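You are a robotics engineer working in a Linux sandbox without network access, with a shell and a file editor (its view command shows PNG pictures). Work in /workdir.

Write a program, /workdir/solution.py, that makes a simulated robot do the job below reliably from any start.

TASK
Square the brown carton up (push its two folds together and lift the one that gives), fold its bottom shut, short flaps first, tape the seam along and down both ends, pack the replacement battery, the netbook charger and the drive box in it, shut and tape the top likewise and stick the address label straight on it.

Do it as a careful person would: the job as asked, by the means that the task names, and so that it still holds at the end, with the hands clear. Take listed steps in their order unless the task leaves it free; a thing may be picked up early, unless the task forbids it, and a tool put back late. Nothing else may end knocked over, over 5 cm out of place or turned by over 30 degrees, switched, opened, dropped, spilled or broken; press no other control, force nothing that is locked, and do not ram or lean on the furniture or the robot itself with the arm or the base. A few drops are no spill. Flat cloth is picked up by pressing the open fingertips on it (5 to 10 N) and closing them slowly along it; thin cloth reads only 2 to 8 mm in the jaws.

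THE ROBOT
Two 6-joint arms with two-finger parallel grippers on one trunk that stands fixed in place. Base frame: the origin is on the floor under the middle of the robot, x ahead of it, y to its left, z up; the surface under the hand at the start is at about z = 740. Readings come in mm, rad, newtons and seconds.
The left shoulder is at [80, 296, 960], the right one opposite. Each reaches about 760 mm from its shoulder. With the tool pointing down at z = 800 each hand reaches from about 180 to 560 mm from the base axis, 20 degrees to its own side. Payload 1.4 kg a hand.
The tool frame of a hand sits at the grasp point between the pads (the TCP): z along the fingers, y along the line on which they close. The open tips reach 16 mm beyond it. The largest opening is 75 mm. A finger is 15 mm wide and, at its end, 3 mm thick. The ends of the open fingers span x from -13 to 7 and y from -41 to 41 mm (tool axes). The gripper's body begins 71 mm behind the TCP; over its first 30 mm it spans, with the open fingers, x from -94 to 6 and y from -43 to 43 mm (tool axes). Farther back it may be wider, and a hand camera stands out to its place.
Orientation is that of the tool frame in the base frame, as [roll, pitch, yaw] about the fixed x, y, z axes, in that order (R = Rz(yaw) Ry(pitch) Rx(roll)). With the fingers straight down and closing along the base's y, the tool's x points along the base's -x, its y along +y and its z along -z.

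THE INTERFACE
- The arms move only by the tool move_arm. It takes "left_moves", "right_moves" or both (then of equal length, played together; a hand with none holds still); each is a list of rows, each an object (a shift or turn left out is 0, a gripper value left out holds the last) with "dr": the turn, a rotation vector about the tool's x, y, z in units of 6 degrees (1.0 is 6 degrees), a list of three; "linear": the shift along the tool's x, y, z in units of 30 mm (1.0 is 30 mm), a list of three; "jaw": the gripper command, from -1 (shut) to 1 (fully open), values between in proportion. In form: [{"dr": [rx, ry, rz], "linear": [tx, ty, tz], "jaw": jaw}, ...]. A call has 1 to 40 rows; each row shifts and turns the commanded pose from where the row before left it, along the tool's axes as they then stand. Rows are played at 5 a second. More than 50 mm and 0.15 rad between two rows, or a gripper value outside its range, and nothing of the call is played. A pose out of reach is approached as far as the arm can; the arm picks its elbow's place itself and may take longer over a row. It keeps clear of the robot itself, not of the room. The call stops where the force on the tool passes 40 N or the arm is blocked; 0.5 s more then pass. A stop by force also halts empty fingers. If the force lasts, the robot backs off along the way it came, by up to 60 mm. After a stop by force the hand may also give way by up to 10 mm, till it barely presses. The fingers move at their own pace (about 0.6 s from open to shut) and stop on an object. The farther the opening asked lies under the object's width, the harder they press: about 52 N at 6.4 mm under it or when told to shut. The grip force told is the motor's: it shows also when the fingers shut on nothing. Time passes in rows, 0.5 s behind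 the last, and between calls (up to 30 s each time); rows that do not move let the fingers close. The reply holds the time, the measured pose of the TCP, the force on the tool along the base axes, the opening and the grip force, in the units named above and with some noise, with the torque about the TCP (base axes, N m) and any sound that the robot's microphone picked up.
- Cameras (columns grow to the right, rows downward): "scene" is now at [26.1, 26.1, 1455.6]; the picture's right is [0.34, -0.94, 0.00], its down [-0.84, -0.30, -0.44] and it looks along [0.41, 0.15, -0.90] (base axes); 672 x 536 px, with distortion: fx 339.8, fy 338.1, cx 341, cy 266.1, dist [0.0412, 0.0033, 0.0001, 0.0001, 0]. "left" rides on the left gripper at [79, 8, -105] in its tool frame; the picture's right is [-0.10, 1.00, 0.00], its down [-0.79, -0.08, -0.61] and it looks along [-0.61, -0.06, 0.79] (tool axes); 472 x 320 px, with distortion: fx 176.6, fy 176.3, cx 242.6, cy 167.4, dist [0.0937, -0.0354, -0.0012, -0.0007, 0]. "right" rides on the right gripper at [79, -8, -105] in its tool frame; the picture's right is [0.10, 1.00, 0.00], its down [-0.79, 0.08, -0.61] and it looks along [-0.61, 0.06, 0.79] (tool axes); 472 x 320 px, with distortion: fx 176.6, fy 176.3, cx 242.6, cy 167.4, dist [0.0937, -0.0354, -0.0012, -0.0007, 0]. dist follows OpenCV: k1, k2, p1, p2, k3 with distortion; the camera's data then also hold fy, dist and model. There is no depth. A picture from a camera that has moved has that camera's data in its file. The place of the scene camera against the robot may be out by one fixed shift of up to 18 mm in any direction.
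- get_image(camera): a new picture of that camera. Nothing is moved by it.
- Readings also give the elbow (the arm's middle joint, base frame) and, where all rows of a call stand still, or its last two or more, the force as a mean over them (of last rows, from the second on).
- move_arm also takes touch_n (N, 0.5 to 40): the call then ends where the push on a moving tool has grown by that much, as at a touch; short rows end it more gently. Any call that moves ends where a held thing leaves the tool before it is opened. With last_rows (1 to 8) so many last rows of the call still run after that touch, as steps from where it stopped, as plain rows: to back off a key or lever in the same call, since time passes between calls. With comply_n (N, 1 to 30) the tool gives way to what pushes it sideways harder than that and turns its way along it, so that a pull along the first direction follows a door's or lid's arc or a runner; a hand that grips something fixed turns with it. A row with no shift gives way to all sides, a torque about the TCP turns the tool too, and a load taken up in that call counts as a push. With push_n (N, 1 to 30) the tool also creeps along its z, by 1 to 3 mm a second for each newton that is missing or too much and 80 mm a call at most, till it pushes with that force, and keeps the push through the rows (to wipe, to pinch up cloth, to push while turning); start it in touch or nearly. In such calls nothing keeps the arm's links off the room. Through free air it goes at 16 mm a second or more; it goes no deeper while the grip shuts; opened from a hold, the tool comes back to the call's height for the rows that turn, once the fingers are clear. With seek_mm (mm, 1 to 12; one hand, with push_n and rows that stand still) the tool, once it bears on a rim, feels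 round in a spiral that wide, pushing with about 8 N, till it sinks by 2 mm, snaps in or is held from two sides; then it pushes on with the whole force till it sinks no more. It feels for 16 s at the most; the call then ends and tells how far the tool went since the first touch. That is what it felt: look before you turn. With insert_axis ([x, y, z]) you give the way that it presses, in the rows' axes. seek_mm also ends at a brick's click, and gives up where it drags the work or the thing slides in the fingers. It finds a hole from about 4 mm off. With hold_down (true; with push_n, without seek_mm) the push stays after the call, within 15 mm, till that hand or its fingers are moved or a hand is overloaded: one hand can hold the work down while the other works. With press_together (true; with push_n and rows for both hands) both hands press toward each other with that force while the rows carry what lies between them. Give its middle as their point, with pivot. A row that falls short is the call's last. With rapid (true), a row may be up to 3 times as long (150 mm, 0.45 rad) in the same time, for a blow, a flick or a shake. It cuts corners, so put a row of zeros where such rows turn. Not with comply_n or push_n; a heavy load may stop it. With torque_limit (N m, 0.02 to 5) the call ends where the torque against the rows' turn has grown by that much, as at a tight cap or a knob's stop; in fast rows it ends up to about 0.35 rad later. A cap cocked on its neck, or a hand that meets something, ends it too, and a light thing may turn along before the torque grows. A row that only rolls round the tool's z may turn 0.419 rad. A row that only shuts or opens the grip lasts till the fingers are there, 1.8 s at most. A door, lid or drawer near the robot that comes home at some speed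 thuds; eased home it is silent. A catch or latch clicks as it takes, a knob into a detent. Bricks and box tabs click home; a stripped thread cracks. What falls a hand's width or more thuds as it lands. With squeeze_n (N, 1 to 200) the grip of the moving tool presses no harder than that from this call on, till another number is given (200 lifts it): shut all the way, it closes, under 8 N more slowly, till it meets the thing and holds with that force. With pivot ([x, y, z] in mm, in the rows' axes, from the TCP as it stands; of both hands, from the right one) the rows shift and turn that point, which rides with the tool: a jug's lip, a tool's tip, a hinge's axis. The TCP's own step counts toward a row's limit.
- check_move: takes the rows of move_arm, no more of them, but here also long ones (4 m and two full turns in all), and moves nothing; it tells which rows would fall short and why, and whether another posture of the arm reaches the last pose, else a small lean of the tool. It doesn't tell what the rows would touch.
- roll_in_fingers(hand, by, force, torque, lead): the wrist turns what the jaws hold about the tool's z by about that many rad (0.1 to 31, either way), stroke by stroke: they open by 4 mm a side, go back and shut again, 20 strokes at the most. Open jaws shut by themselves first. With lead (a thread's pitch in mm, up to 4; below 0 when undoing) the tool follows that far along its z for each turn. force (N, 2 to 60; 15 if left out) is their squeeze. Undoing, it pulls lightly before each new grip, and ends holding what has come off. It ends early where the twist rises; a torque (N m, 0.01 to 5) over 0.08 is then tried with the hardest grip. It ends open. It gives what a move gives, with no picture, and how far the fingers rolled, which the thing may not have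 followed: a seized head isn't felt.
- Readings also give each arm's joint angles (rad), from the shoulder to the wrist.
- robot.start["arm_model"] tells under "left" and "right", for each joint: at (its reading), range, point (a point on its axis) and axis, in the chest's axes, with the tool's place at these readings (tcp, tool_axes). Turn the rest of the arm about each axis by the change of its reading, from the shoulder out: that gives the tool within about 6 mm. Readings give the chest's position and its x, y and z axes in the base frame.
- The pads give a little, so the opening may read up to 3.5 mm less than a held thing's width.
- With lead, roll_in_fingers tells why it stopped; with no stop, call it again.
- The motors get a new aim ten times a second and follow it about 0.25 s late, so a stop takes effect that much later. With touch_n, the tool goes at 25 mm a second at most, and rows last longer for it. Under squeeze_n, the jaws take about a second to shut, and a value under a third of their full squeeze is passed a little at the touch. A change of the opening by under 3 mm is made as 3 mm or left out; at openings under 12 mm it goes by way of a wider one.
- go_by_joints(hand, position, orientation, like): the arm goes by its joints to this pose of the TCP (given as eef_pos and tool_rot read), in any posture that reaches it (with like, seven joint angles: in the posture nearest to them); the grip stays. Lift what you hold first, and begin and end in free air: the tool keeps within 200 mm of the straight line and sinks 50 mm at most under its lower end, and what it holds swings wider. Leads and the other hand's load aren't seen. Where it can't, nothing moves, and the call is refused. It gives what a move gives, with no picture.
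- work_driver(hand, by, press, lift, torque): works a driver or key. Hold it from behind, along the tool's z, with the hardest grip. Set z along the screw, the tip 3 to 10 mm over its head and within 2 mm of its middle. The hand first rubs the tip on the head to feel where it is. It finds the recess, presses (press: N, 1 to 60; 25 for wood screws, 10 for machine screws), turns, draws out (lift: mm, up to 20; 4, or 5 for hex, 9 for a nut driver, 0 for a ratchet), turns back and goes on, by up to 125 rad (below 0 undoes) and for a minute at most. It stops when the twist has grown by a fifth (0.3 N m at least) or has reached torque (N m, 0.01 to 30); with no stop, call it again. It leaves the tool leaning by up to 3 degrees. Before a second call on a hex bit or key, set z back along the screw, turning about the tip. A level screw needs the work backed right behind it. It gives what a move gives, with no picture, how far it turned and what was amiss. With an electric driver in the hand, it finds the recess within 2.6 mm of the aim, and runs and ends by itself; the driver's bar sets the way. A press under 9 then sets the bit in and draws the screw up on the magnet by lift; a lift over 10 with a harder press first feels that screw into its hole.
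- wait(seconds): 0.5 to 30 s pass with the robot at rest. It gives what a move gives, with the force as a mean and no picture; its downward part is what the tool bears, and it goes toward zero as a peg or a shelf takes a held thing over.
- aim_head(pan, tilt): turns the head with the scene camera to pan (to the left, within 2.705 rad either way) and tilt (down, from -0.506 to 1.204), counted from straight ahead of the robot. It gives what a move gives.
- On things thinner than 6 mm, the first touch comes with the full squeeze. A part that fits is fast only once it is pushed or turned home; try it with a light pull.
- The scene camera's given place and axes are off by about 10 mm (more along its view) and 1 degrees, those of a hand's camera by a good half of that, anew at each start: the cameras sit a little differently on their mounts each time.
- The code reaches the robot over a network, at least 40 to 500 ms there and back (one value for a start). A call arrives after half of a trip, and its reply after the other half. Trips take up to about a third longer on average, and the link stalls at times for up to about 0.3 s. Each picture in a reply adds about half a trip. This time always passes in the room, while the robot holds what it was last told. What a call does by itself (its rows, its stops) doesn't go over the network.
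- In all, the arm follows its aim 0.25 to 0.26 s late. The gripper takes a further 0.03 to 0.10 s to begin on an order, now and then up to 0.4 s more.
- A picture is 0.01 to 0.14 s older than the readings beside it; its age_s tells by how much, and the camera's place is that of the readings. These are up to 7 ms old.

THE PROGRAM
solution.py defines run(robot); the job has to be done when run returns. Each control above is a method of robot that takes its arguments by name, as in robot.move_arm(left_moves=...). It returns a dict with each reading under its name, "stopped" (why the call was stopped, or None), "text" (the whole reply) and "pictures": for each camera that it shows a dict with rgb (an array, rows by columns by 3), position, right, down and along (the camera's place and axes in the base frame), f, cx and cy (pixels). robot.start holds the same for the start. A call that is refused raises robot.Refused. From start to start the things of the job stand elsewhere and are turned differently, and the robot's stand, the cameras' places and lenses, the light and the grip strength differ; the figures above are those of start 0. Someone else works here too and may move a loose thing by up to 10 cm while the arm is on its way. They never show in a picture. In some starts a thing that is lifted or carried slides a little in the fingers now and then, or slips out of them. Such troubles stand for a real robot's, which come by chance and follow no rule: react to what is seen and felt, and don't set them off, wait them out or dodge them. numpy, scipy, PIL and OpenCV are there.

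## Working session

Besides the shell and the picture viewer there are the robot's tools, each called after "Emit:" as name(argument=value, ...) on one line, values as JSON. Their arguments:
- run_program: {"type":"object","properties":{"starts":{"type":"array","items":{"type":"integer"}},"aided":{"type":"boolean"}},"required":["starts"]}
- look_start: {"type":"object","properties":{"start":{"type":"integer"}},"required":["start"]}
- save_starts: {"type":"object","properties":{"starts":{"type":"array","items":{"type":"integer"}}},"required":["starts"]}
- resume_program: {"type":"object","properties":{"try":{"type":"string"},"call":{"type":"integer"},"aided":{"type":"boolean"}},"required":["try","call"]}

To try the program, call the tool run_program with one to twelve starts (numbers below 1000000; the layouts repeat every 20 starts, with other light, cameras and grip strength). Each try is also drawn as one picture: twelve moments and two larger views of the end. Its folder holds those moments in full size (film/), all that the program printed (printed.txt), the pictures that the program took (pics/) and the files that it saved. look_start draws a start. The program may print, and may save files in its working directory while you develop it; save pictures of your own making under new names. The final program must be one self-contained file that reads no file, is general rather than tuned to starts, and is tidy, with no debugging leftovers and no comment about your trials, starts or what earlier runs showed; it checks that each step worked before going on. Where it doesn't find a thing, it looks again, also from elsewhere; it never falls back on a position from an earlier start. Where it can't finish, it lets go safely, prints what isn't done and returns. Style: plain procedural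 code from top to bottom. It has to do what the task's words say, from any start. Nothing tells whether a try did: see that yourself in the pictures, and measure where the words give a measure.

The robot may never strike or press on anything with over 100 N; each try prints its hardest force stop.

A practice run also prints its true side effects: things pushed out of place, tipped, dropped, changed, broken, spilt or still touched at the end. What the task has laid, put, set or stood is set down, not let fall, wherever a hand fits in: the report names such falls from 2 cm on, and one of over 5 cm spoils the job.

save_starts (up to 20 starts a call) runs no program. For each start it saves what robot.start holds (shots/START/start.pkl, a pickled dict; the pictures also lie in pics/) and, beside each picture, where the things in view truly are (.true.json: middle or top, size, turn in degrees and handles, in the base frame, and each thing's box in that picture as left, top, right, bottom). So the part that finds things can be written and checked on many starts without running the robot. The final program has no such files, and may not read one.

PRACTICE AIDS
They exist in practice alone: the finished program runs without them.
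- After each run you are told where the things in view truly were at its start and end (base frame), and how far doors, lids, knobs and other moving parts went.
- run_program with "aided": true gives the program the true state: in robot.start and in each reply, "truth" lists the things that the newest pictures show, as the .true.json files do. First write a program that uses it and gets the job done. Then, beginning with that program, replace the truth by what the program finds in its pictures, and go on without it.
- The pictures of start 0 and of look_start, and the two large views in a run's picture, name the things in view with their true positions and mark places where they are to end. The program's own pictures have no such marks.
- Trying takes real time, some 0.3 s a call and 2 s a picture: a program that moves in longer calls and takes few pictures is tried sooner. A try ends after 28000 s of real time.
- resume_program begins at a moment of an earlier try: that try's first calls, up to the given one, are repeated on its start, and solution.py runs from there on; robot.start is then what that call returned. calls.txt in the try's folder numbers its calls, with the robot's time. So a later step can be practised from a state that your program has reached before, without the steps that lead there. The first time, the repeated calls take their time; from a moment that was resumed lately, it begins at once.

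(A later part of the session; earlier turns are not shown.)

```bash
cd /workdir && cat src/survey.py src/handle.py src/debug.py
```

```text
# ---------------------------------------------------------------- getting to know the table and the arms

# Where each thing may lie at the start: the ranges of x and y, and the turns to try.
PLACES = {"leaflet": ((640, 950), (-80, 380), range(-102, -77, 3)),
          "feeder": ((450, 830), (-420, 120), range(-132, -47, 7)),
          "gun": ((280, 660), (-640, -160), range(-35, 46, 5)),
          "carton": ((180, 580), (-240, 200), range(-126, -53, 3)),
          "drive box": ((170, 730), (-300, 520), range(0, 180, 12)),
          "battery": ((170, 730), (-300, 520), range(0, 180, 6)),
          "charger": ((170, 730), (-300, 520), range(0, 180, 12))}
MOUNT = {side: (vec(79, 8 * s, -105), axes_of(vec(-0.10 * s, 1, 0), vec(-0.79, -0.08 * s, -0.61), vec(-0.61, -0.06 * s, 0.79)))
         for side, s in zip(SIDES, (1, -1))}
APEXES = np.array([(5.5, 39.5, 16), (5.5, -39.5, 16)])       # the open fingertips as a hand's camera sees them
ARM_SPREAD = np.r_[np.radians([1, 1, 1.2, 3, 1.5, 1.5]), 8, 8, 6, 6, 6, 6, np.radians([0.7, 0.7, 0.7])]
SCENE_SPREAD = np.r_[13, 13, 13, np.radians([1, 1, 1])]
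NUDGE_SPREAD = np.r_[0.7, 0.7, 0.7, np.radians([0.12, 0.12, 0.12])]


def find_all():
    """Find every thing in the scene picture, turning the head for those that don't show."""
    found = []
    for pan, tilt in ((0, 1.0), (0.35, 0.9), (-0.35, 0.9), (0, 0.75)):
        call("aim_head", pan=pan, tilt=tilt)
        view = look("scene")
        for name in [name for name in PLACES if name not in found]:
            thing = new_thing(name, 0, 0, 0)
            if search(view, thing, *PLACES[name]) > 0.42:
                adjust([view], [thing], [(thing.state, thing.state.copy(), 15.0)])
                found.append(name)
            else:
                del things[name]
        if len(found) == len(PLACES):
            if pan or tilt != 1.0:
                call("aim_head", pan=0, tilt=1.0)
                view = look("scene")
            return view
    raise Trouble("not found: " + ", ".join(name for name in PLACES if name not in found))


def in_sight(arm, pose, targets):
    """Which targets the hand's camera sees from each pose, past the fingers, and how far away they are."""
    (p, R), (position, axes) = pose, MOUNT[arm.side]
    d = (targets - (p + R @ position)[..., None, :]) @ (R @ axes)
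    u, v = np.abs(d[..., 0]) / np.maximum(d[..., 2], 1), d[..., 1] / np.maximum(d[..., 2], 1)
    return (u < 1.05) & (v > -0.75) & ((v < -0.05) | ((u > 0.35 + v * 1.1) & (v < 0.6))), size(d)


def survey_poses(arm, targets, count):
    """Poses that differ much in their joint angles and that all show many of the targets."""
    q = np.random.default_rng(1).uniform([-0.3, -0.1, 0.6, -0.3, 0.6, -1.8], [1.3, 1.1, 2.1, 1.4, 2.55, 1.8], (12000, 6))
    p, R = true_pose(arm.side, q, arm.cal)
    seen, far = in_sight(arm, (p, R), targets)
    worth = (seen * np.minimum(1, 330 / far)).sum(1) * (ease_of(arm, (p, R)) > 40) * (p[:, 2] > 850)
    best = np.argsort(-worth)[:250]
    chosen = [best[0]]
    while len(chosen) < count:
        apart = size((q[best, None] - q[chosen]) * vec(2, 2, 2, 1.5, 1.5, 0.7)).min(1)
        chosen.append(best[np.argmax(apart * worth[best])])
    order = [chosen.pop(0)]
    while chosen:
        order.append(chosen.pop(int(np.argmin(size(q[chosen] - q[order[-1]])))))
    return list(zip(p[order], R[order]))


def align(view):
    """Nudge a hand's view so that the things lie where its picture has them."""
    (eye, axes), mask = camera_pose(view), open_pixels(view)
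    sweep = np.radians(np.arange(-8, 8.1, 1.0))
    turns = np.stack(np.meshgrid(sweep, sweep, sweep[2::3]), -1).reshape(-1, 3) @ axes.T
    score = 0
    for thing in things.values():
        parts = parts_of(thing)
        points, outward, number = outline(parts, eye, max(p[2].max() for p in parts) / 5, other_parts(thing))
        points = eye + (points - eye) @ Rot.from_rotvec(turns).as_matrix()
        score = score + (contrast(view, (eye, axes), parts, points, outward, number, mask)[0]).sum(1)
    view.nudge[3:] = turns[np.argmax(score)]
    adjust([view], list(things.values()), [(view.nudge, view.nudge.copy(), vec(12, 12, 12, 0.04, 0.04, 0.04))], (8, 6, 4, 3))


def apex_pixels(view):
    return project(view, shifted((view.position, view.axes), bot.arms[view.camera].cal[9:]), APEXES)


def seen_apexes(views):
    """Where several pictures of one hand's camera show its open fingertips."""
    bright = np.percentile([view.colours[..., 0] for view in views], 85, axis=0).astype(np.float32)
    found = []
    for at in apex_pixels(views[0]):
        grid = at + np.dstack(np.meshgrid(*[np.arange(-10, 10.1, 0.25)] * 2))
        patch = sample(bright, grid)
        labels = cv2.connectedComponents((patch < (patch.min() + np.median(patch[:40])) / 2).astype(np.uint8))[1]
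        finger = grid[labels == labels[-1, patch[-1].argmin()]]
        found.append(finger[finger[:, 1] < finger[:, 1].min() + 3].mean(0))
    return np.array(found)


def calibrate(scene, series):
    """Work out the true places of the cameras, the hands and the things together, from a series of views by each hand."""
    views, shown = [scene] + sum(series, []), list(things.values())
    for view in views[1:]:
        align(view)
    free = [(bot.scene_cal, 0, SCENE_SPREAD)] + [(arm.cal, 0, ARM_SPREAD) for arm in bot.arms.values()]
    free += [(thing.state, thing.state.copy(), 30.0) for thing in shown] + [(view.nudge, 0, NUDGE_SPREAD) for view in views[1:]]
    adjust(views, shown, free, (4, 5, 4))
    apexes = np.array([seen_apexes(one) for one in series])
    return adjust(views, shown, free, (4, 3), lambda: apexes - [apex_pixels(one[0]) for one in series])


def table_edges(view):
    """The x of the table's near edge and the y of its left edge, as far as the picture shows its wood."""
    pose, mask = camera_pose(view), open_pixels(view)
    xs, ys = np.arange(150, 620, 5.0), np.arange(600, -500, -5.0)
    pixels = project(view, pose, np.dstack(np.meshgrid(xs, ys, TABLE)))
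    change = differ(sample(view.colours, pixels, 1), wood_colour(view, pose, mask))
    wood = (np.abs(change) < vec(0.6, 0.25, 0.12)).all(-1) & (sample(mask, pixels) > 0.99)
    wood = cv2.morphologyEx(wood.astype(np.uint8), cv2.MORPH_OPEN, np.ones((5, 5)))
    return np.percentile(xs[wood.argmax(1)[wood.any(1)]], 35), np.percentile(ys[wood.argmax(0)[wood.any(0)]], 65)


def on_table(points):
    """How far from the table's edges points lie."""
    return np.minimum(points[..., 0] - bot.table[0], bot.table[1] - points[..., 1])


def survey():
    new_thing("all", 0, 0, 0, model=[part((450, 0, 0), (400, 700, 85), UNSEEN), part((800, 150, 133), (190, 300, 133), UNSEEN)])
    park(*bot.arms.values())
    del things["all"]
    scene, series = find_all(), []
    targets = [parts_of(things[name])[0][0] for name in ITEMS + ("feeder", "gun")] * 2
    origin, axes = frame_of(things["carton"].state)
    targets += [origin + axes @ vec(x, y, 5) for x in (-110, 250) for y in (-110, 110)]
    for arm in bot.arms.values():
        series.append([])
        for pose in survey_poses(arm, np.array(targets), 9):
            travel(arm, pose)
            series[-1].append(look(arm.side))
        park(arm)
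    if np.median(calibrate(scene, series)) < 0.4:
        raise Trouble("the cameras' pictures don't agree")
    for arm in bot.arms.values():
        arm.goal, arm.bias = pose_of(arm), np.zeros(6)
    bot.table = table_edges(scene)

# ---------------------------------------------------------------- finding, sliding and carrying things

def locate(name, camera="scene", spread=()):
    """Find a thing anew, also where it has been moved. Tells how far it lay from where it was thought to be.

    spread tells how unsure its own angles are."""
    thing = things[name]
    expected, spread = thing.state.copy(), np.r_[12, 12, 8, spread, np.full(9, 0.01)][:len(thing.state)]
    for attempt, camera in enumerate((camera, "scene")):
        if attempt:
            park(*[arm for arm in bot.arms.values() if not len(arm.holds)])
        view, found = look(camera), []
        for reach, turns in ((0, ()), (125, np.arange(-48, 49, 6)), (300, np.arange(-90, 90, 7.5)))[:2 + attempt]:
            thing.state = expected.copy()
            if reach:
                search(view, thing, expected[0] + vec(-reach, reach), expected[1] + vec(-reach, reach), expected[2] + turns)
            fit = adjust([view], [thing], [(thing.state, thing.state.copy(), spread)], (8, 5, 3))[0]
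            found.append((fit - reach / 1500, thing.state))
            if fit > 0.65:
                break
        fit, thing.state = max(found, key=lambda one: one[0])
        if fit > 0.4:
            return apart(thing.state, expected)
    thing.state = expected
    raise Trouble("the %s is not to be seen" % name)


def apart(a, b):
    """The distance between two states, with a degree counted as 1.5 mm."""
    return size((a[..., :3] - b[..., :3]) * vec(1, 1, 1.5))


def tip_pose(point, R, at=TIP):
    return point - apply(R, at), R


def backed(pose, by):
    """A pose drawn back along the fingers."""
    return pose[0] - pose[1][..., 2] * by, pose[1]


def raised(pose, by):
    return pose[0] + Z * by, pose[1]


def reach(arm, pose):
    travel(arm, pose)
    settle(arm)


def press(arm, path, push):
    """Follow a path in touch with something."""
    return follow((arm, path, push), learn=False)


def let_off(arm, by):
    """Stop pushing and leave from where the hand has got to."""
    here = pose_of(arm)
    press(arm, [here] * 2 + line(here, (here[0] + by, here[1]), 12), np.zeros(3))


def tools(tilts, turns=30, rolls=30):
    """Tool orientations at these angles from straight down, leaning to all sides and rolled all ways."""
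    return np.array([turn(Z, az) @ turn(-Y, tilt) @ turn(Z, roll) @ tool_axes(-Z, X) for tilt in tilts
                     for az in (range(0, 360, turns) if tilt else (0,)) for roll in range(0, 360, rolls)])


def tilt_of(R):
    return np.degrees(np.arccos(np.clip(-R[..., 2, 2], -1, 1)))


def slide(name, goal, spots, jaw):
    """Slide a flat thing to a goal state by pressing the fingertips on one of some spots of its top."""
    thing = things[name]
    R = tools((0, 15, 30, 42))
    R = R[np.abs(R[:, 2, 1]) * jaw < 1]
    options = [tip_pose(spot + Z * 7.5 * np.abs(R[:, 2, :1]), R) for spot in spots]
    p, R = (np.concatenate(one) for one in zip(*options))
    for _ in range(3):
        ends = np.array([thing.state, goal])[:, None]
        ease = {side: np.minimum(ease_of(arm, placed(ends, (p, R)), (name, "table"), NOBODY, jaw).min(0), 20) - tilt_of(R) / 8
                for side, arm in bot.arms.items()}
        arm = bot.arms[max(SIDES, key=lambda side: ease[side].max())]
        k = ease[arm.side].argmax()
        if ease[arm.side][k] < -4:
            raise Trouble("the %s is out of reach" % name)
        park(other(arm))
        arm.jaw = jaw
        reach(arm, raised(placed(thing.state, (p[k], R[k])), 50))
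        if locate(name, arm.side) > 25:
            continue
        start, end = placed(thing.state, (p[k], R[k])), placed(goal, (p[k], R[k]))
        go(arm, *raised(start, 8), step=10)
        press(arm, line(arm.goal, start, 4) + [start] * 2, -Z * 5)
        press(arm, line(start, end, 7), -Z * 5 + unit(end[0] - start[0] + 1e-6) * 2.5)
        for _ in range(2):
            p_off, R_off = end[0] - pose_of(arm)[0], end[1] @ pose_of(arm)[1].T
            press(arm, line(arm.goal, (arm.goal[0] + p_off * vec(1, 1, 0), turn(Z, np.degrees(rotvec(R_off)[2])) @ arm.goal[1]), 4), arm.push)
        press(arm, [pose_of(arm)] * 2, -Z * 4)
        let_off(arm, Z * 50)
        thing.state = goal.copy()
        locate(name, arm.side)
        if apart(thing.state, goal) < 14:
            break


def item_grips(name, shifts=(0,), leans=(0,)):
    """Poses of a hand that holds an item across its width, in the item's frame."""
    flip, tilt, shift, lean = grid_of((1, -1), range(-45, 46, 15), shifts, leans).T
    R = turn(X, lean) @ turn(Y, tilt) @ tool_axes(-Z, X * flip[:, None])
    height = 4 + 7.5 * np.abs(R[:, 2, 0]) + max(0, 2 * MODELS[name][0][2][2] - 22)
    return tip_pose(np.c_[shift, 0 * shift, height] + R[:, :, 2] * vec(8, 0, 0), R)


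def open_for(name):
    return min(75, 2 * MODELS[name][0][2][1] + 20)


def take(arm, name, grip, jaw, width, squeeze, load):
    """Grip a thing. Tells whether it is in the hand; it is not if it had been moved or the jaws missed it."""
    thing = things[name]
    arm.jaw = jaw
    reach(arm, backed(placed(thing.state, grip), 55))
    if locate(name, arm.side) > 20:
        return False
    pose = placed(thing.state, grip)
    go(arm, *backed(pose, 30), step=10)
    stopped = go(arm, *pose, step=7)
    settle(arm)
    set_jaw(arm, 0, squeeze_n=squeeze)
    print('take',name,arm.side,arm.width)
    if stopped or abs(arm.width - width) > 5:
        set_jaw(arm, jaw)
        go(arm, *backed(pose, 55), step=10, learn=False)
        return False
    arm.holds = np.c_[(balls_of(MODELS[name])[:, :3] - grip[0]) @ grip[1], np.full(len(balls_of(MODELS[name])), 2.0)]
    arm.load = load[0], (load[1] - grip[0]) @ grip[1]
    del things[name]
    return True


def set_down(arm, pose, jaw):
    """Lower what the hand holds from a little above a pose till it rests, and open the jaws."""
    settle(arm)
    go(arm, *raised(pose, 2), step=6, learn=False)
    arm.load = None
    press(arm, [raised(pose, 1), pose, pose], np.zeros(3))
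    set_jaw(arm, jaw)
    arm.holds = ()


WEIGHTS = {"battery": 3.0, "charger": 1.8, "drive box": 1.3}


def take_item(arm, name, grip):
    half = MODELS[name][0][2]
    return take(arm, name, grip, open_for(name), 2 * half[1] - 1, 14 if name == "drive box" else 25, (WEIGHTS[name], Z * half[2]))


def grip_ease(arm, name, states, grips):
    """The ease of each grip on an item in each state."""
    poses = placed(states[:, None], grips)
    return np.minimum(*[ease_of(arm, pose, ("table",), NOBODY, open_for(name), (name,)) for pose in (poses, backed(poses, 55))])


def fetch_nearer(name):
    """Slide an item that no grip reaches toward the nearer shoulder."""
    state = things[name].state
    shoulder = vec(60, 300 * np.sign(state[1]))
    states = state + grid_of(range(-90, 1, 15), range(-60, 61, 15), (0,))
    clear = gaps(placed_balls(states, balls_of(MODELS[name])), skip=(name, "table")).min(1)
    goal = states[np.argmax(np.minimum(clear, 20) * 4 - size(states[:, :2] - shoulder) - apart(states, state) / 2)]
    slide(name, goal, [Z * 2 * MODELS[name][0][2][2]], 0)


def move_item(name, zones):
    """Put an item down outside the first of some zones, and outside the others too if there is room."""
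    grips, balls = item_grips(name), balls_of(MODELS[name], 50)
    for _ in range(5):
        now = things[name].state
        states = grid_of(range(int(bot.table[0]) + 20, 560, 25), range(-400, int(bot.table[1]) - 30, 25), now[2] + np.arange(-90, 91, 22.5))
        spread = placed_balls(states, balls)
        states = states[(gaps(spread, skip=(name, "table")).min(1) > 22) & (on_table(spread).min(1) > -12)]
        inside = np.array([item_gap(name, states, zone) < 22 for zone in zones])
        cost = apart(states, now) / 60 + 200 * inside[0] + 7 * inside[1:].any(0) + 3 * inside[1:].sum(0)
        order = np.argsort(cost)[:900]
        options = []
        for arm in bot.arms.values():
            here = np.minimum(grip_ease(arm, name, now[None], grips)[0], 12)
            if here.max() > 2:
                usable = np.flatnonzero(here > 2)
                some = grips[0][usable], grips[1][usable]
                ease = np.minimum(grip_ease(arm, name, states[order], some), here[usable])
                score = ease - 100 * (ease < 2) - cost[order, None] - tilt_of(some[1]) / 12
                i, k = np.unravel_index(score.argmax(), score.shape)
                options.append((score[i, k], arm, (some[0][k], some[1][k]), states[order[i]]))
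        if not options:
            fetch_nearer(name)
            continue
        score, arm, grip, goal = max(options, key=lambda option: option[0])
        print('move',name,round(score),arm.side,now.round(),goal.round(),tilt_of(grip[1]).round())
        if score < -90:
            raise Trouble("no room for the " + name)
        park(other(arm))
        if take_item(arm, name, grip):
            go(arm, *raised(arm.goal, 45), step=10)
            travel(arm, raised(placed(goal, grip), 40))
            set_down(arm, placed(goal, grip), open_for(name))
            new_thing(name, *goal)
            go(arm, *backed(placed(goal, grip), 55), step=10)
            locate(name, arm.side)
            return
    raise Trouble("the %s could not be moved" % name)


def item_gap(name, states, zone):
    """How far an item lies from the low balls of a zone, for each of its states."""
    low = zone[zone[:, 2] - zone[:, 3] < TABLE + 45]
    cells = np.unique((low[:, :2] / 14).round(), axis=0) * 14
    origin, axes = frame_of(states)
    x, y = np.moveaxis(np.abs((cells - origin[:, None, :2]) @ axes[:, :2, :2]) - MODELS[name][0][2][:2], -1, 0)
    return corner_gap(x, y).min(1)


def clear(*zones):
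    """Move the items out of the first zone; the other zones will be needed later."""
    for name in ITEMS:
        if name in things and item_gap(name, things[name].state[None], zones[0])[0] < 10:
            move_item(name, zones)

import pickle,os,copy,time
np.set_printoptions(precision=1,suppress=True,linewidth=170)
DBG=SimpleNamespace(T={},n=0,aid=False)
NAMES={'battery':'replacement battery','charger':'netbook charger','drive box':'drive box','feeder':'label feeder','gun':'red tape gun','leaflet':'carton leaflet','carton':'brown carton'}
_call=call
def call(name,**args):
    r=_call(name,**args); DBG.n+=1
    for t in r.get('truth') or []: DBG.T[t['name']]=t
    for k in r:
        if k not in bot.robot.start and 'allow a turn' not in k and 'mean' not in k and k not in('taken','stops so far') and 'stopped in' not in k: print(f'  [{DBG.n}] {k}: {str(r[k])[:160]}')
    if r.get('stopped'): print(f'  [{DBG.n}] STOP',r['stopped'][:200])
    return r
def world(): return dict(arms={h:dict(vars(a)) for h,a in bot.arms.items()},T=DBG.T,n=DBG.n,bot={k:v for k,v in vars(bot).items() if k not in('robot','reply','arms')},
    things={n:{**vars(t),'model':t.model.__name__ if callable(t.model) else None} for n,t in things.items()})
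def set_world(d):
    for h,a in bot.arms.items(): vars(a).update(d['arms'][h])
    vars(bot).update(d['bot']); DBG.T=d['T']; DBG.n=d['n']; things.clear()
    for n,t in d['things'].items(): things[n]=SimpleNamespace(**{**t,'model':globals()[t['model']] if t['model'] else MODELS.get(n)})
def keep(r,cam,tag):
    p=r['pictures'][cam]; cv2.imwrite(tag+'.png',p['rgb'][:,:,::-1]); pickle.dump(dict(p=p,truth=r.get('truth'),**world()),open(tag+'.pkl','wb'))
def snap(cam,tag): keep(call('get_image',camera=cam),cam,tag)
_view_from=view_from
def view_from(reply,camera):
    if bot.robot and 'stopped' in reply: keep(reply,camera,'v%03d_%s'%(DBG.n,camera))
    return _view_from(reply,camera)
def checkpoint(name,**extra):
    pickle.dump(dict(extra=extra,**world()),open(f'ck_{name}.pkl','wb')); print(f'== checkpoint {name} call {DBG.n}')
def restore(robot,path):
    L,R=connect(robot); d=pickle.load(open('/workdir/runs/'+path+'.pkl','rb')); set_world(d); take_readings(robot.start)
    return L,R,d['extra']
def angles(): return ' '.join('%s:%d'%(''.join(w[0] for w in n.split()[2:]),t['now']) for n,t in sorted(DBG.T.items()) if 'now' in t and abs(t['now'])>2.5 and not n.endswith(('back wall','right wall')))
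def cpose():
    T=DBG.T; f=np.array(T['brown carton']['centre']); b=T['brown carton back wall']; n=-unit(b['axis']); v=f-np.array(b['centre']); v=unit(v-n*(v@n))
    return (f+np.array(b['centre']))/2, np.column_stack([np.cross(v,n),v,n])
def cshow(tag='',fresh=False):
    if fresh: call('get_image',camera='scene')
    if 'brown carton' not in DBG.T: return print(f'#{DBG.n} {tag}')
    c,C=cpose(); t=DBG.T['brown carton']; print(f'#{DBG.n} {tag} c',c.round(),'front',t['centre'][:2],t['yaw'],'n',(C[:,2]*100).round(),angles())
def tshow(name,tag=''):
    t=DBG.T.get(NAMES[name],{}); print(f'#{DBG.n} {tag} {name} true',t.get('centre'),t.get('yaw'),t.get('tilt'),'mine',things[name].state if name in things else None)
def brief(arm,tag=''):
    p,R=pose_of(arm)
    print(f'   {tag} {arm.side[0]} p',p,'err',p-arm.goal[0],np.degrees(rotvec(R@arm.goal[1].T)),'felt',felt(arm),'w',arm.width)
def errs():
    print('  ',*['%s%s'%(n[:3],vec(*(t.state[:2]-DBG.T[NAMES[n]]['centre'][:2]),(t.state[2]-DBG.T[NAMES[n]]['yaw']+90)%180-90).round()) for n,t in things.items() if NAMES.get(n) in DBG.T])
```

```bash
cd /workdir && cat src/square.py; cat exp/f1.py exp/f2.py; cat off.py layouts.py mk.sh
```

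```text
# ---------------------------------------------------------------- squaring the carton up and standing it on end
# In the frame of the flat or lying carton, x runs from its left fold to its right one and the flaps to be shut next
# point along -y.

CAMERA_NEAR = tool_axes(-Z, -Y)
FOLD_JAW = 50.0
OUTER_TIP = vec(0, -FOLD_JAW / 2, 16)       # the finger that bears on the right fold


def at_left_fold(x, z):
    return tip_pose(vec(x - 113, 0, z), turn(Y, -30) @ CAMERA_NEAR)


def at_right_fold(angle, x=0.0, z=0.0):
    """The right hand at the rising fold, when the end walls stand at an angle."""
    fold = vec(110 + x, 0, z) + 140 * turn(-Y, angle)[:, 0] + np.interp(angle, [0, 90], [0, 3]) * X - np.interp(angle, [20, 90], [0, 4]) * Z
    return tip_pose(fold, turn(Y, np.interp(angle, [20, 90], [18, 3])) @ CAMERA_NEAR, OUTER_TIP)


def forked(camera_side, angle, far, clear=0.0):
    """The hand that holds the carton by its upper flap, tipped by an angle about its middle, whose far end is far from that."""
    middle = Z * (far * np.sin(np.radians(angle)) + 73 * np.cos(np.radians(angle)) + clear)
    R = turn(X, -max(50, angle - 5)) @ tool_axes(Y, X * camera_side)
    return backed((middle + turn(X, -angle) @ vec(0, -HALF[2], 71.5), R), 28)


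def fork_poses(camera_side, far=115.5):
    """The hand before the lying carton's upper flap, with its jaws round it, shut on it, and on its way up."""
    R = forked(camera_side, 0, far)[1]
    around = vec(0, -HALF[2] - 11, 149.5) - 16 * R[:, 2] - 29 * turn(X, -50) @ Z, R
    return [backed(around, 45), around] + [forked(camera_side, angle, far, min(angle / 3, 22)) for angle in range(5, 56, 5)]


def carry_poses(camera_side, far, start, goal):
    """The hand that takes the tipped carton from one state to another and lets it hang upright on the way."""
    u = eased(int(apart(start, goal) / 8) + 8)
    return [placed(start + (goal - start) * k, forked(camera_side, min(55 + 45 * k, 90), far, 22)) for k in u]


def least_ease(arm, states, poses, jaw, touching=("table",), partner=NOBODY):
    """The least ease of poses in the carton's frame, for each of its states. The carton and the items don't count."""
    return ease_of(arm, placed(states[:, None], stacked(poses)), touching, partner, jaw, ITEMS + ("carton",)).min(1)


def room_for(states, balls):
    """How clear balls in the carton's frame are of what can't be moved, and how many items they meet, for each state."""
    balls = placed_balls(states, balls)
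    return (gaps(balls, skip=ITEMS + ("carton", "table")).min(1),
            sum(thing_gap(balls, things[name]).min(1) < 12 for name in ITEMS if name in things))


def squaring_space():
    sides = [part((-135, 0, 30), (25, 25, 30), CARD), part((272, 0, 30), (22, 25, 30), CARD)]
    return balls_of(MODELS["carton"][:2] + sides + sum((lying([angle]) for angle in (30, 60, 90, 135)), []), 40)


def squaring_place():
    """A place near the flat carton's where it can be squared up and taken by its flap."""
    left, right = bot.arms.values()
    now = things["carton"].state
    states = now + np.vstack([np.zeros(3), grid_of(range(-120, 121, 15), range(-100, 101, 20), range(-24, 25, 12))])
    clear, in_way = room_for(states, squaring_space())
    ease = np.min([clear + 3, 55 + on_table(placed_balls(states, balls_of(MODELS["carton"][:2], 300))).min(1) * (states[:, 0] < now[0]),
                   least_ease(left, states, [at_left_fold(-8, 2)], 0),
                   least_ease(right, states, [at_right_fold(angle, 6, 8) for angle in (0, 45, 90, 138)], FOLD_JAW),
                   6 + np.maximum(least_ease(right, states, fork_poses(1)[1::2], 58), least_ease(left, states, fork_poses(-1)[1::2], 58))],
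                  axis=0)
    score = np.minimum(ease, 14) - 2 * in_way - apart(states, now) / 25 - 3 * (apart(states, now) > 0)
    return states[score.argmax()]


def open_carton(force):
    """Push the folds together and lift the right one, then press the walls over. Tells whether the carton opened."""
    left, right = bot.arms.values()
    carton = things["carton"]
    left.jaw, right.jaw, right.point = 0, FOLD_JAW, OUTER_TIP
    for _ in range(3):
        reach(left, placed(carton.state, at_left_fold(-8, 45)))
        reach(right, placed(carton.state, at_right_fold(0, 8, 45)))
        if locate("carton", "right") < 20:
            break
    state = carton.state.copy()
    along = frame_of(state)[1][:, 0]

    def both(left_pose, right_pose, force=0.0, hold=0):
        ends = placed(state, left_pose), placed(state, right_pose)
        follow(*[(arm, line(arm.goal, end, 4) + [end] * hold, along * force * way)
                 for arm, end, way in zip((left, right), ends, (1, -1))], learn=False, rest=2)

    def height(arm):
        p, R = pose_of(arm)
        return (p + R @ arm.point)[2] - TABLE

    follow((left, line(left.goal, placed(state, at_left_fold(-7, 15)), 10)), (right, line(right.goal, placed(state, at_right_fold(0, 7, 15)), 10)))
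    settle(left, right)
    both(at_left_fold(-7, -7), at_right_fold(0, 7, -8))
    low, high = height(left) + 1.5, height(right) + 8
    both(at_left_fold(-7, low + 3), at_right_fold(0, 7, high + 3))
    both(at_left_fold(-6, low), at_right_fold(0, 6, high))
    settle(left, right, within=1.0)
    for push, lift in ((6, 0), (force - 1, 0), (force, 10), (force, 20)):
        both(at_left_fold(0, low), at_right_fold(0, 0, high + lift), push, 2)
        cshow('lift',DBG.aid)
    last, level = 10, high - 6
    for angle, push, down in ((15, 14, 0), (25, 8, 0), (45, 6, 0), (70, 5, 0), (90, 5, 0.6), (100, 6, 2)):
        way = frame_of(state)[1] @ unit(unit(-220 * X - 140 * turn(-Y, angle)[:, 0]) - Z * down)
        path = [placed(state, at_right_fold(a, 0, level)) for a in np.arange(last + 2.5, angle + 1, 2.5)]
        follow((left, [left.goal] * len(path), -along * push * (way @ along)), (right, path, way * push), learn=False)
        last = angle
        cshow('th%d'%angle,DBG.aid); brief(right); brief(left)
        if angle == 45 and abs((pose_of(right)[0] - right.goal[0] - pose_of(left)[0] + left.goal[0]) @ along) > 25:
            follow(*[(arm, [pose_of(arm)] * 3, np.zeros(3)) for arm in (left, right)], learn=False)
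            go(right, *placed(state, at_right_fold(0, 5, high)), step=6, learn=False)
            for arm, way in ((right, along), (left, -along)):
                let_off(arm, way * 12 + Z * 45)
            return False
    let_off(left, -along * 25 + Z * 40)
    go(left, left.goal[0] - along * 90 + Z * 90)
    press(right, [placed(state, at_right_fold(a, 0, level)) for a in np.arange(102.5, 139, 2.5)], -Z * 5)
    cshow('over',DBG.aid); brief(right)
    call("wait", seconds=3)
    press(right, [placed(state, at_right_fold(a, 0, level)) for a in np.arange(135, 92, -2.5)], -Z)
    let_off(right, along * 15 + Z * 50)
    right.point = TIP
    new_thing("carton", *state, 90, model=lying)
    return True


def states_between(a, b, step=8.0):
    return a[:3] + (b[:3] - a[:3]) * eased(int(apart(a, b) / step) + 2)[:, None]


def fork_choice(state, goal, far):
    """The ease, the arm, the side of its camera and the goal state with which the lying carton is best stood up."""
    options = []
    for arm in bot.arms.values():
        for camera_side in (1, -1):
            for yaw in state[2] + (goal[2] - state[2]) % 180 - vec(0, 180):
                end = vec(*goal[:2], yaw)
                poses = [placed(state, pose) for pose in fork_poses(camera_side, far)] + carry_poses(camera_side, far, state, end)
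                poses.append(placed(end, backed(forked(camera_side, 90, far), 60)))
                ease = ease_of(arm, stacked(poses), (), NOBODY, 58, ITEMS + ("carton",)).min()
                options.append((min(ease, 15) - abs(yaw - state[2]) / 30, arm, camera_side, end))
    return max(options, key=lambda option: option[0])


def stand_up(goal, far):
    """Take the lying carton by its upper flap and stand it at a goal with this flap on top."""
    carton = things["carton"]
    for _ in range(3):
        ease, arm, camera_side, goal = fork_choice(carton.state[:3], goal, far)
        print(ease,arm.side,camera_side,goal)
        above, around, shut, *rising = fork_poses(camera_side, far)
        park(other(arm))
        arm.jaw = 58
        reach(arm, placed(carton.state, above))
        if locate("carton", arm.side, [3]) < 20:
            break
    state = carton.state[:3] + np.r_[frame_of(carton.state)[1][:2, 0] * 143 * np.cos(np.radians(carton.state[3])), 0]
    go(arm, *placed(state, above), step=8)
    go(arm, *placed(state, around), step=8)
    settle(arm)
    cshow('around',DBG.aid); snap(arm.side,'around')
    arm.jaw = 0
    follow((arm, line(arm.goal, placed(state, shut), 5)), ramp=58, learn=False, squeeze_n=25)
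    set_jaw(arm, 0)
    cshow('shut',DBG.aid); print(arm.width); snap(arm.side,'shut')
    if not 0.5 < arm.width < 8:
        set_jaw(arm, 58)
        go(arm, *placed(state, above), step=8, learn=False)
        return False
    follow((arm, [placed(state, pose) for pose in rising]), learn=False)
    cshow('lifted',DBG.aid)
    follow((arm, carry_poses(camera_side, far, state, goal)))
    settle(arm)
    cshow('hang',DBG.aid); snap('scene','hang')
    go(arm, *placed(goal, forked(camera_side, 90, far, -1)), step=5, learn=False)
    cshow('down',DBG.aid); brief(arm)
    set_jaw(arm, 24)
    go(arm, *backed(pose_of(arm), 60), step=10)
    new_thing("carton", *goal, far + HALF[2], 0, 0, 0, 0, model=standing)
    return True
def run(robot):
    L,R=connect(robot)
    for t in robot.start.get('truth') or []: DBG.T[t['name']]=t
    survey(); errs(); print(bot.table); checkpoint('a')
def see(name):
    v=look('scene'); t=things[name]; sc=search(v,t,t.state[0]+vec(-80,80),t.state[1]+vec(-80,80),t.state[2]+np.arange(-24,25,4)); f=adjust([v],[t],[(t.state,t.state.copy(),15.)]); tshow(name,'%.2f %.2f'%(sc,f[0]))
def press_drag(a,p,T,d,deg,f,jaw):
    a.jaw=jaw; travel(a,(p+Z*30-T@TIP,T)); settle(a); go(a,p-T@TIP,step=5,learn=False); follow((a,[a.goal]*3,-Z*f),learn=False); brief(a,'pressed')
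    T1=turn(Z,deg)@T
    for u in (.5,1):
        Tu=turn(Z,deg*u)@T; go(a,p+d*u-Tu@TIP,Tu,step=4,learn=False,push=-Z*f+unit(d)*f*.4); brief(a,'dragged')
    go(a,a.goal[0]+Z*40,push=0*Z,step=8,learn=False); park(a)
def run(robot):
    L,R,_=restore(robot,'045_start33/ck_a')
    o,C=frame_of(things['carton'].state); u,w=C[:,0],C[:,1]
    press_drag(R,o+u*70+w*25+Z*9,tool_axes(-Z,-w),X*30+Y*20,0,6,75); see('carton')
    o,C=frame_of(things['drive box'].state)
    press_drag(L,o+Z*22,tool_axes(-Z+X*.3,-X),-X*40,0,5,0); see('drive box')
    o,C=frame_of(things['charger'].state)
    press_drag(L,o+Z*28,tool_axes(-Z+X*.3,-X),Y*40,0,5,0); see('charger')
for f in open('/workdir/parts.txt').read().split()+['debug']: exec(open(f'/workdir/src/{f}.py').read())
import sys,glob
from montage import montage
bot.arms={s:SimpleNamespace(side=s,bias=np.zeros(6),drive=np.zeros(6),cal=np.zeros(15),load=None,holds=(),push=np.zeros(3),point=TIP,jaw=40.,width=40.,q=vec(-0.95,0,1.25,1.2,np.pi/2,0)) for s in SIDES}
L,R=bot.arms['left'],bot.arms['right']
def load_view(path,camera=None,whole=True):
    d=pickle.load(open(path,'rb')); camera=camera or path[:-4].split('_')[-1]
    if whole and 'things' in d: set_world(d)
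    else:
        for h,a in bot.arms.items(): vars(a).update({k:v for k,v in d['arms'][h].items() if k!='cal'})
    v=view_from({'pictures':{camera:d['p']}},camera); v.rgb=d['p']['rgb']; v.truth=d.get('truth'); return v
def drawn(view,k=2,shown=None,crop=True):
    im=cv2.resize(view.rgb[:,:,::-1],None,fx=k,fy=k,interpolation=cv2.INTER_CUBIC); mask=open_pixels(view); pose=camera_pose(view); U=[]
    cs=cv2.findContours((cv2.resize(mask,None,fx=k,fy=k)>.99).astype('u1'),cv2.RETR_LIST,cv2.CHAIN_APPROX_SIMPLE)[0]; cv2.drawContours(im,cs,-1,(255,0,255),1)
    for t in shown or things.values():
        m=edge_marks(view,t,mask,3); e=edge_errors(view,pose,parts_of(t),m)
        for u,e_,w in zip(m.pixels+m.normal*e[:,None],e,m.weight):
            u=(u+.5)*k-.5; U.append(u); cv2.circle(im,tuple((u*16).astype(int)),14,(0,255,0) if abs(e_)<1 and w>.2 else (0,0,255),-1,cv2.LINE_AA,4)
    if crop and U: lo=np.maximum(np.min(U,0)-25,0).astype(int); hi=(np.max(U,0)+25).astype(int); im=im[lo[1]:hi[1],lo[0]:hi[0]]
    return im
def truth_of(run):
    T={}
    for f in sorted(glob.glob(f'/workdir/runs/{run}/*.pkl')):
        for t in pickle.load(open(f,'rb')).get('truth') or []: T[t['name']]=t
    return T
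"""layouts as perceived in earlier runs"""
def layout(s):
    things.clear()
    for r in sorted(glob.glob('/workdir/runs/*_start*/ck_survey.pkl'))[::-1]:
        if int(r.split('start')[1].split('/')[0])%20==s:
            d=pickle.load(open(r,'rb')); bot.table=d['bot']['table']
            for n,t in d['things'].items(): new_thing(n,*t['state'])
            return True
    if not os.path.exists(f'/workdir/tmp/ba{s}.pkl'): return False
    for n,st in pickle.load(open(f'/workdir/tmp/ba{s}.pkl','rb'))['states'].items(): new_thing(n.replace('flat ',''),*st)
    bot.table=(max(205,things['leaflet'].state[0]-600),things['leaflet'].state[1]+260); return True
def top_view(extra=(),label=''):
    k=.3; im=np.full((int(750*k),int(1150*k),3),255,np.uint8); px=lambda p:np.int32(np.round(np.c_[(500-p[:,1])*k,(850-p[:,0])*k]))
    cv2.polylines(im,[px(np.array([[bot.table[0],-700],[bot.table[0],bot.table[1]],[900,bot.table[1]]]))],0,(150,150,150)); cv2.polylines(im,[px(np.array([[160,-425],[160,425]]))],0,(0,0,0))
    for parts,col in [(parts_of(t),{'carton':(30,100,160),'gun':(0,0,255),'feeder':(0,140,0)}.get(n,(0,0,0))) for n,t in things.items()]+list(extra):
        for p in parts: cv2.polylines(im,[cv2.convexHull(px(balls_of([p])))],1,col,1)
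    cv2.putText(im,label,(2,im.shape[0]-3),0,.38,(0,0,200)); return im
#!/bin/bash
(for f in $(cat parts.txt); do cat src/$f.py; done; cat src/debug.py "$@") > solution.py
```

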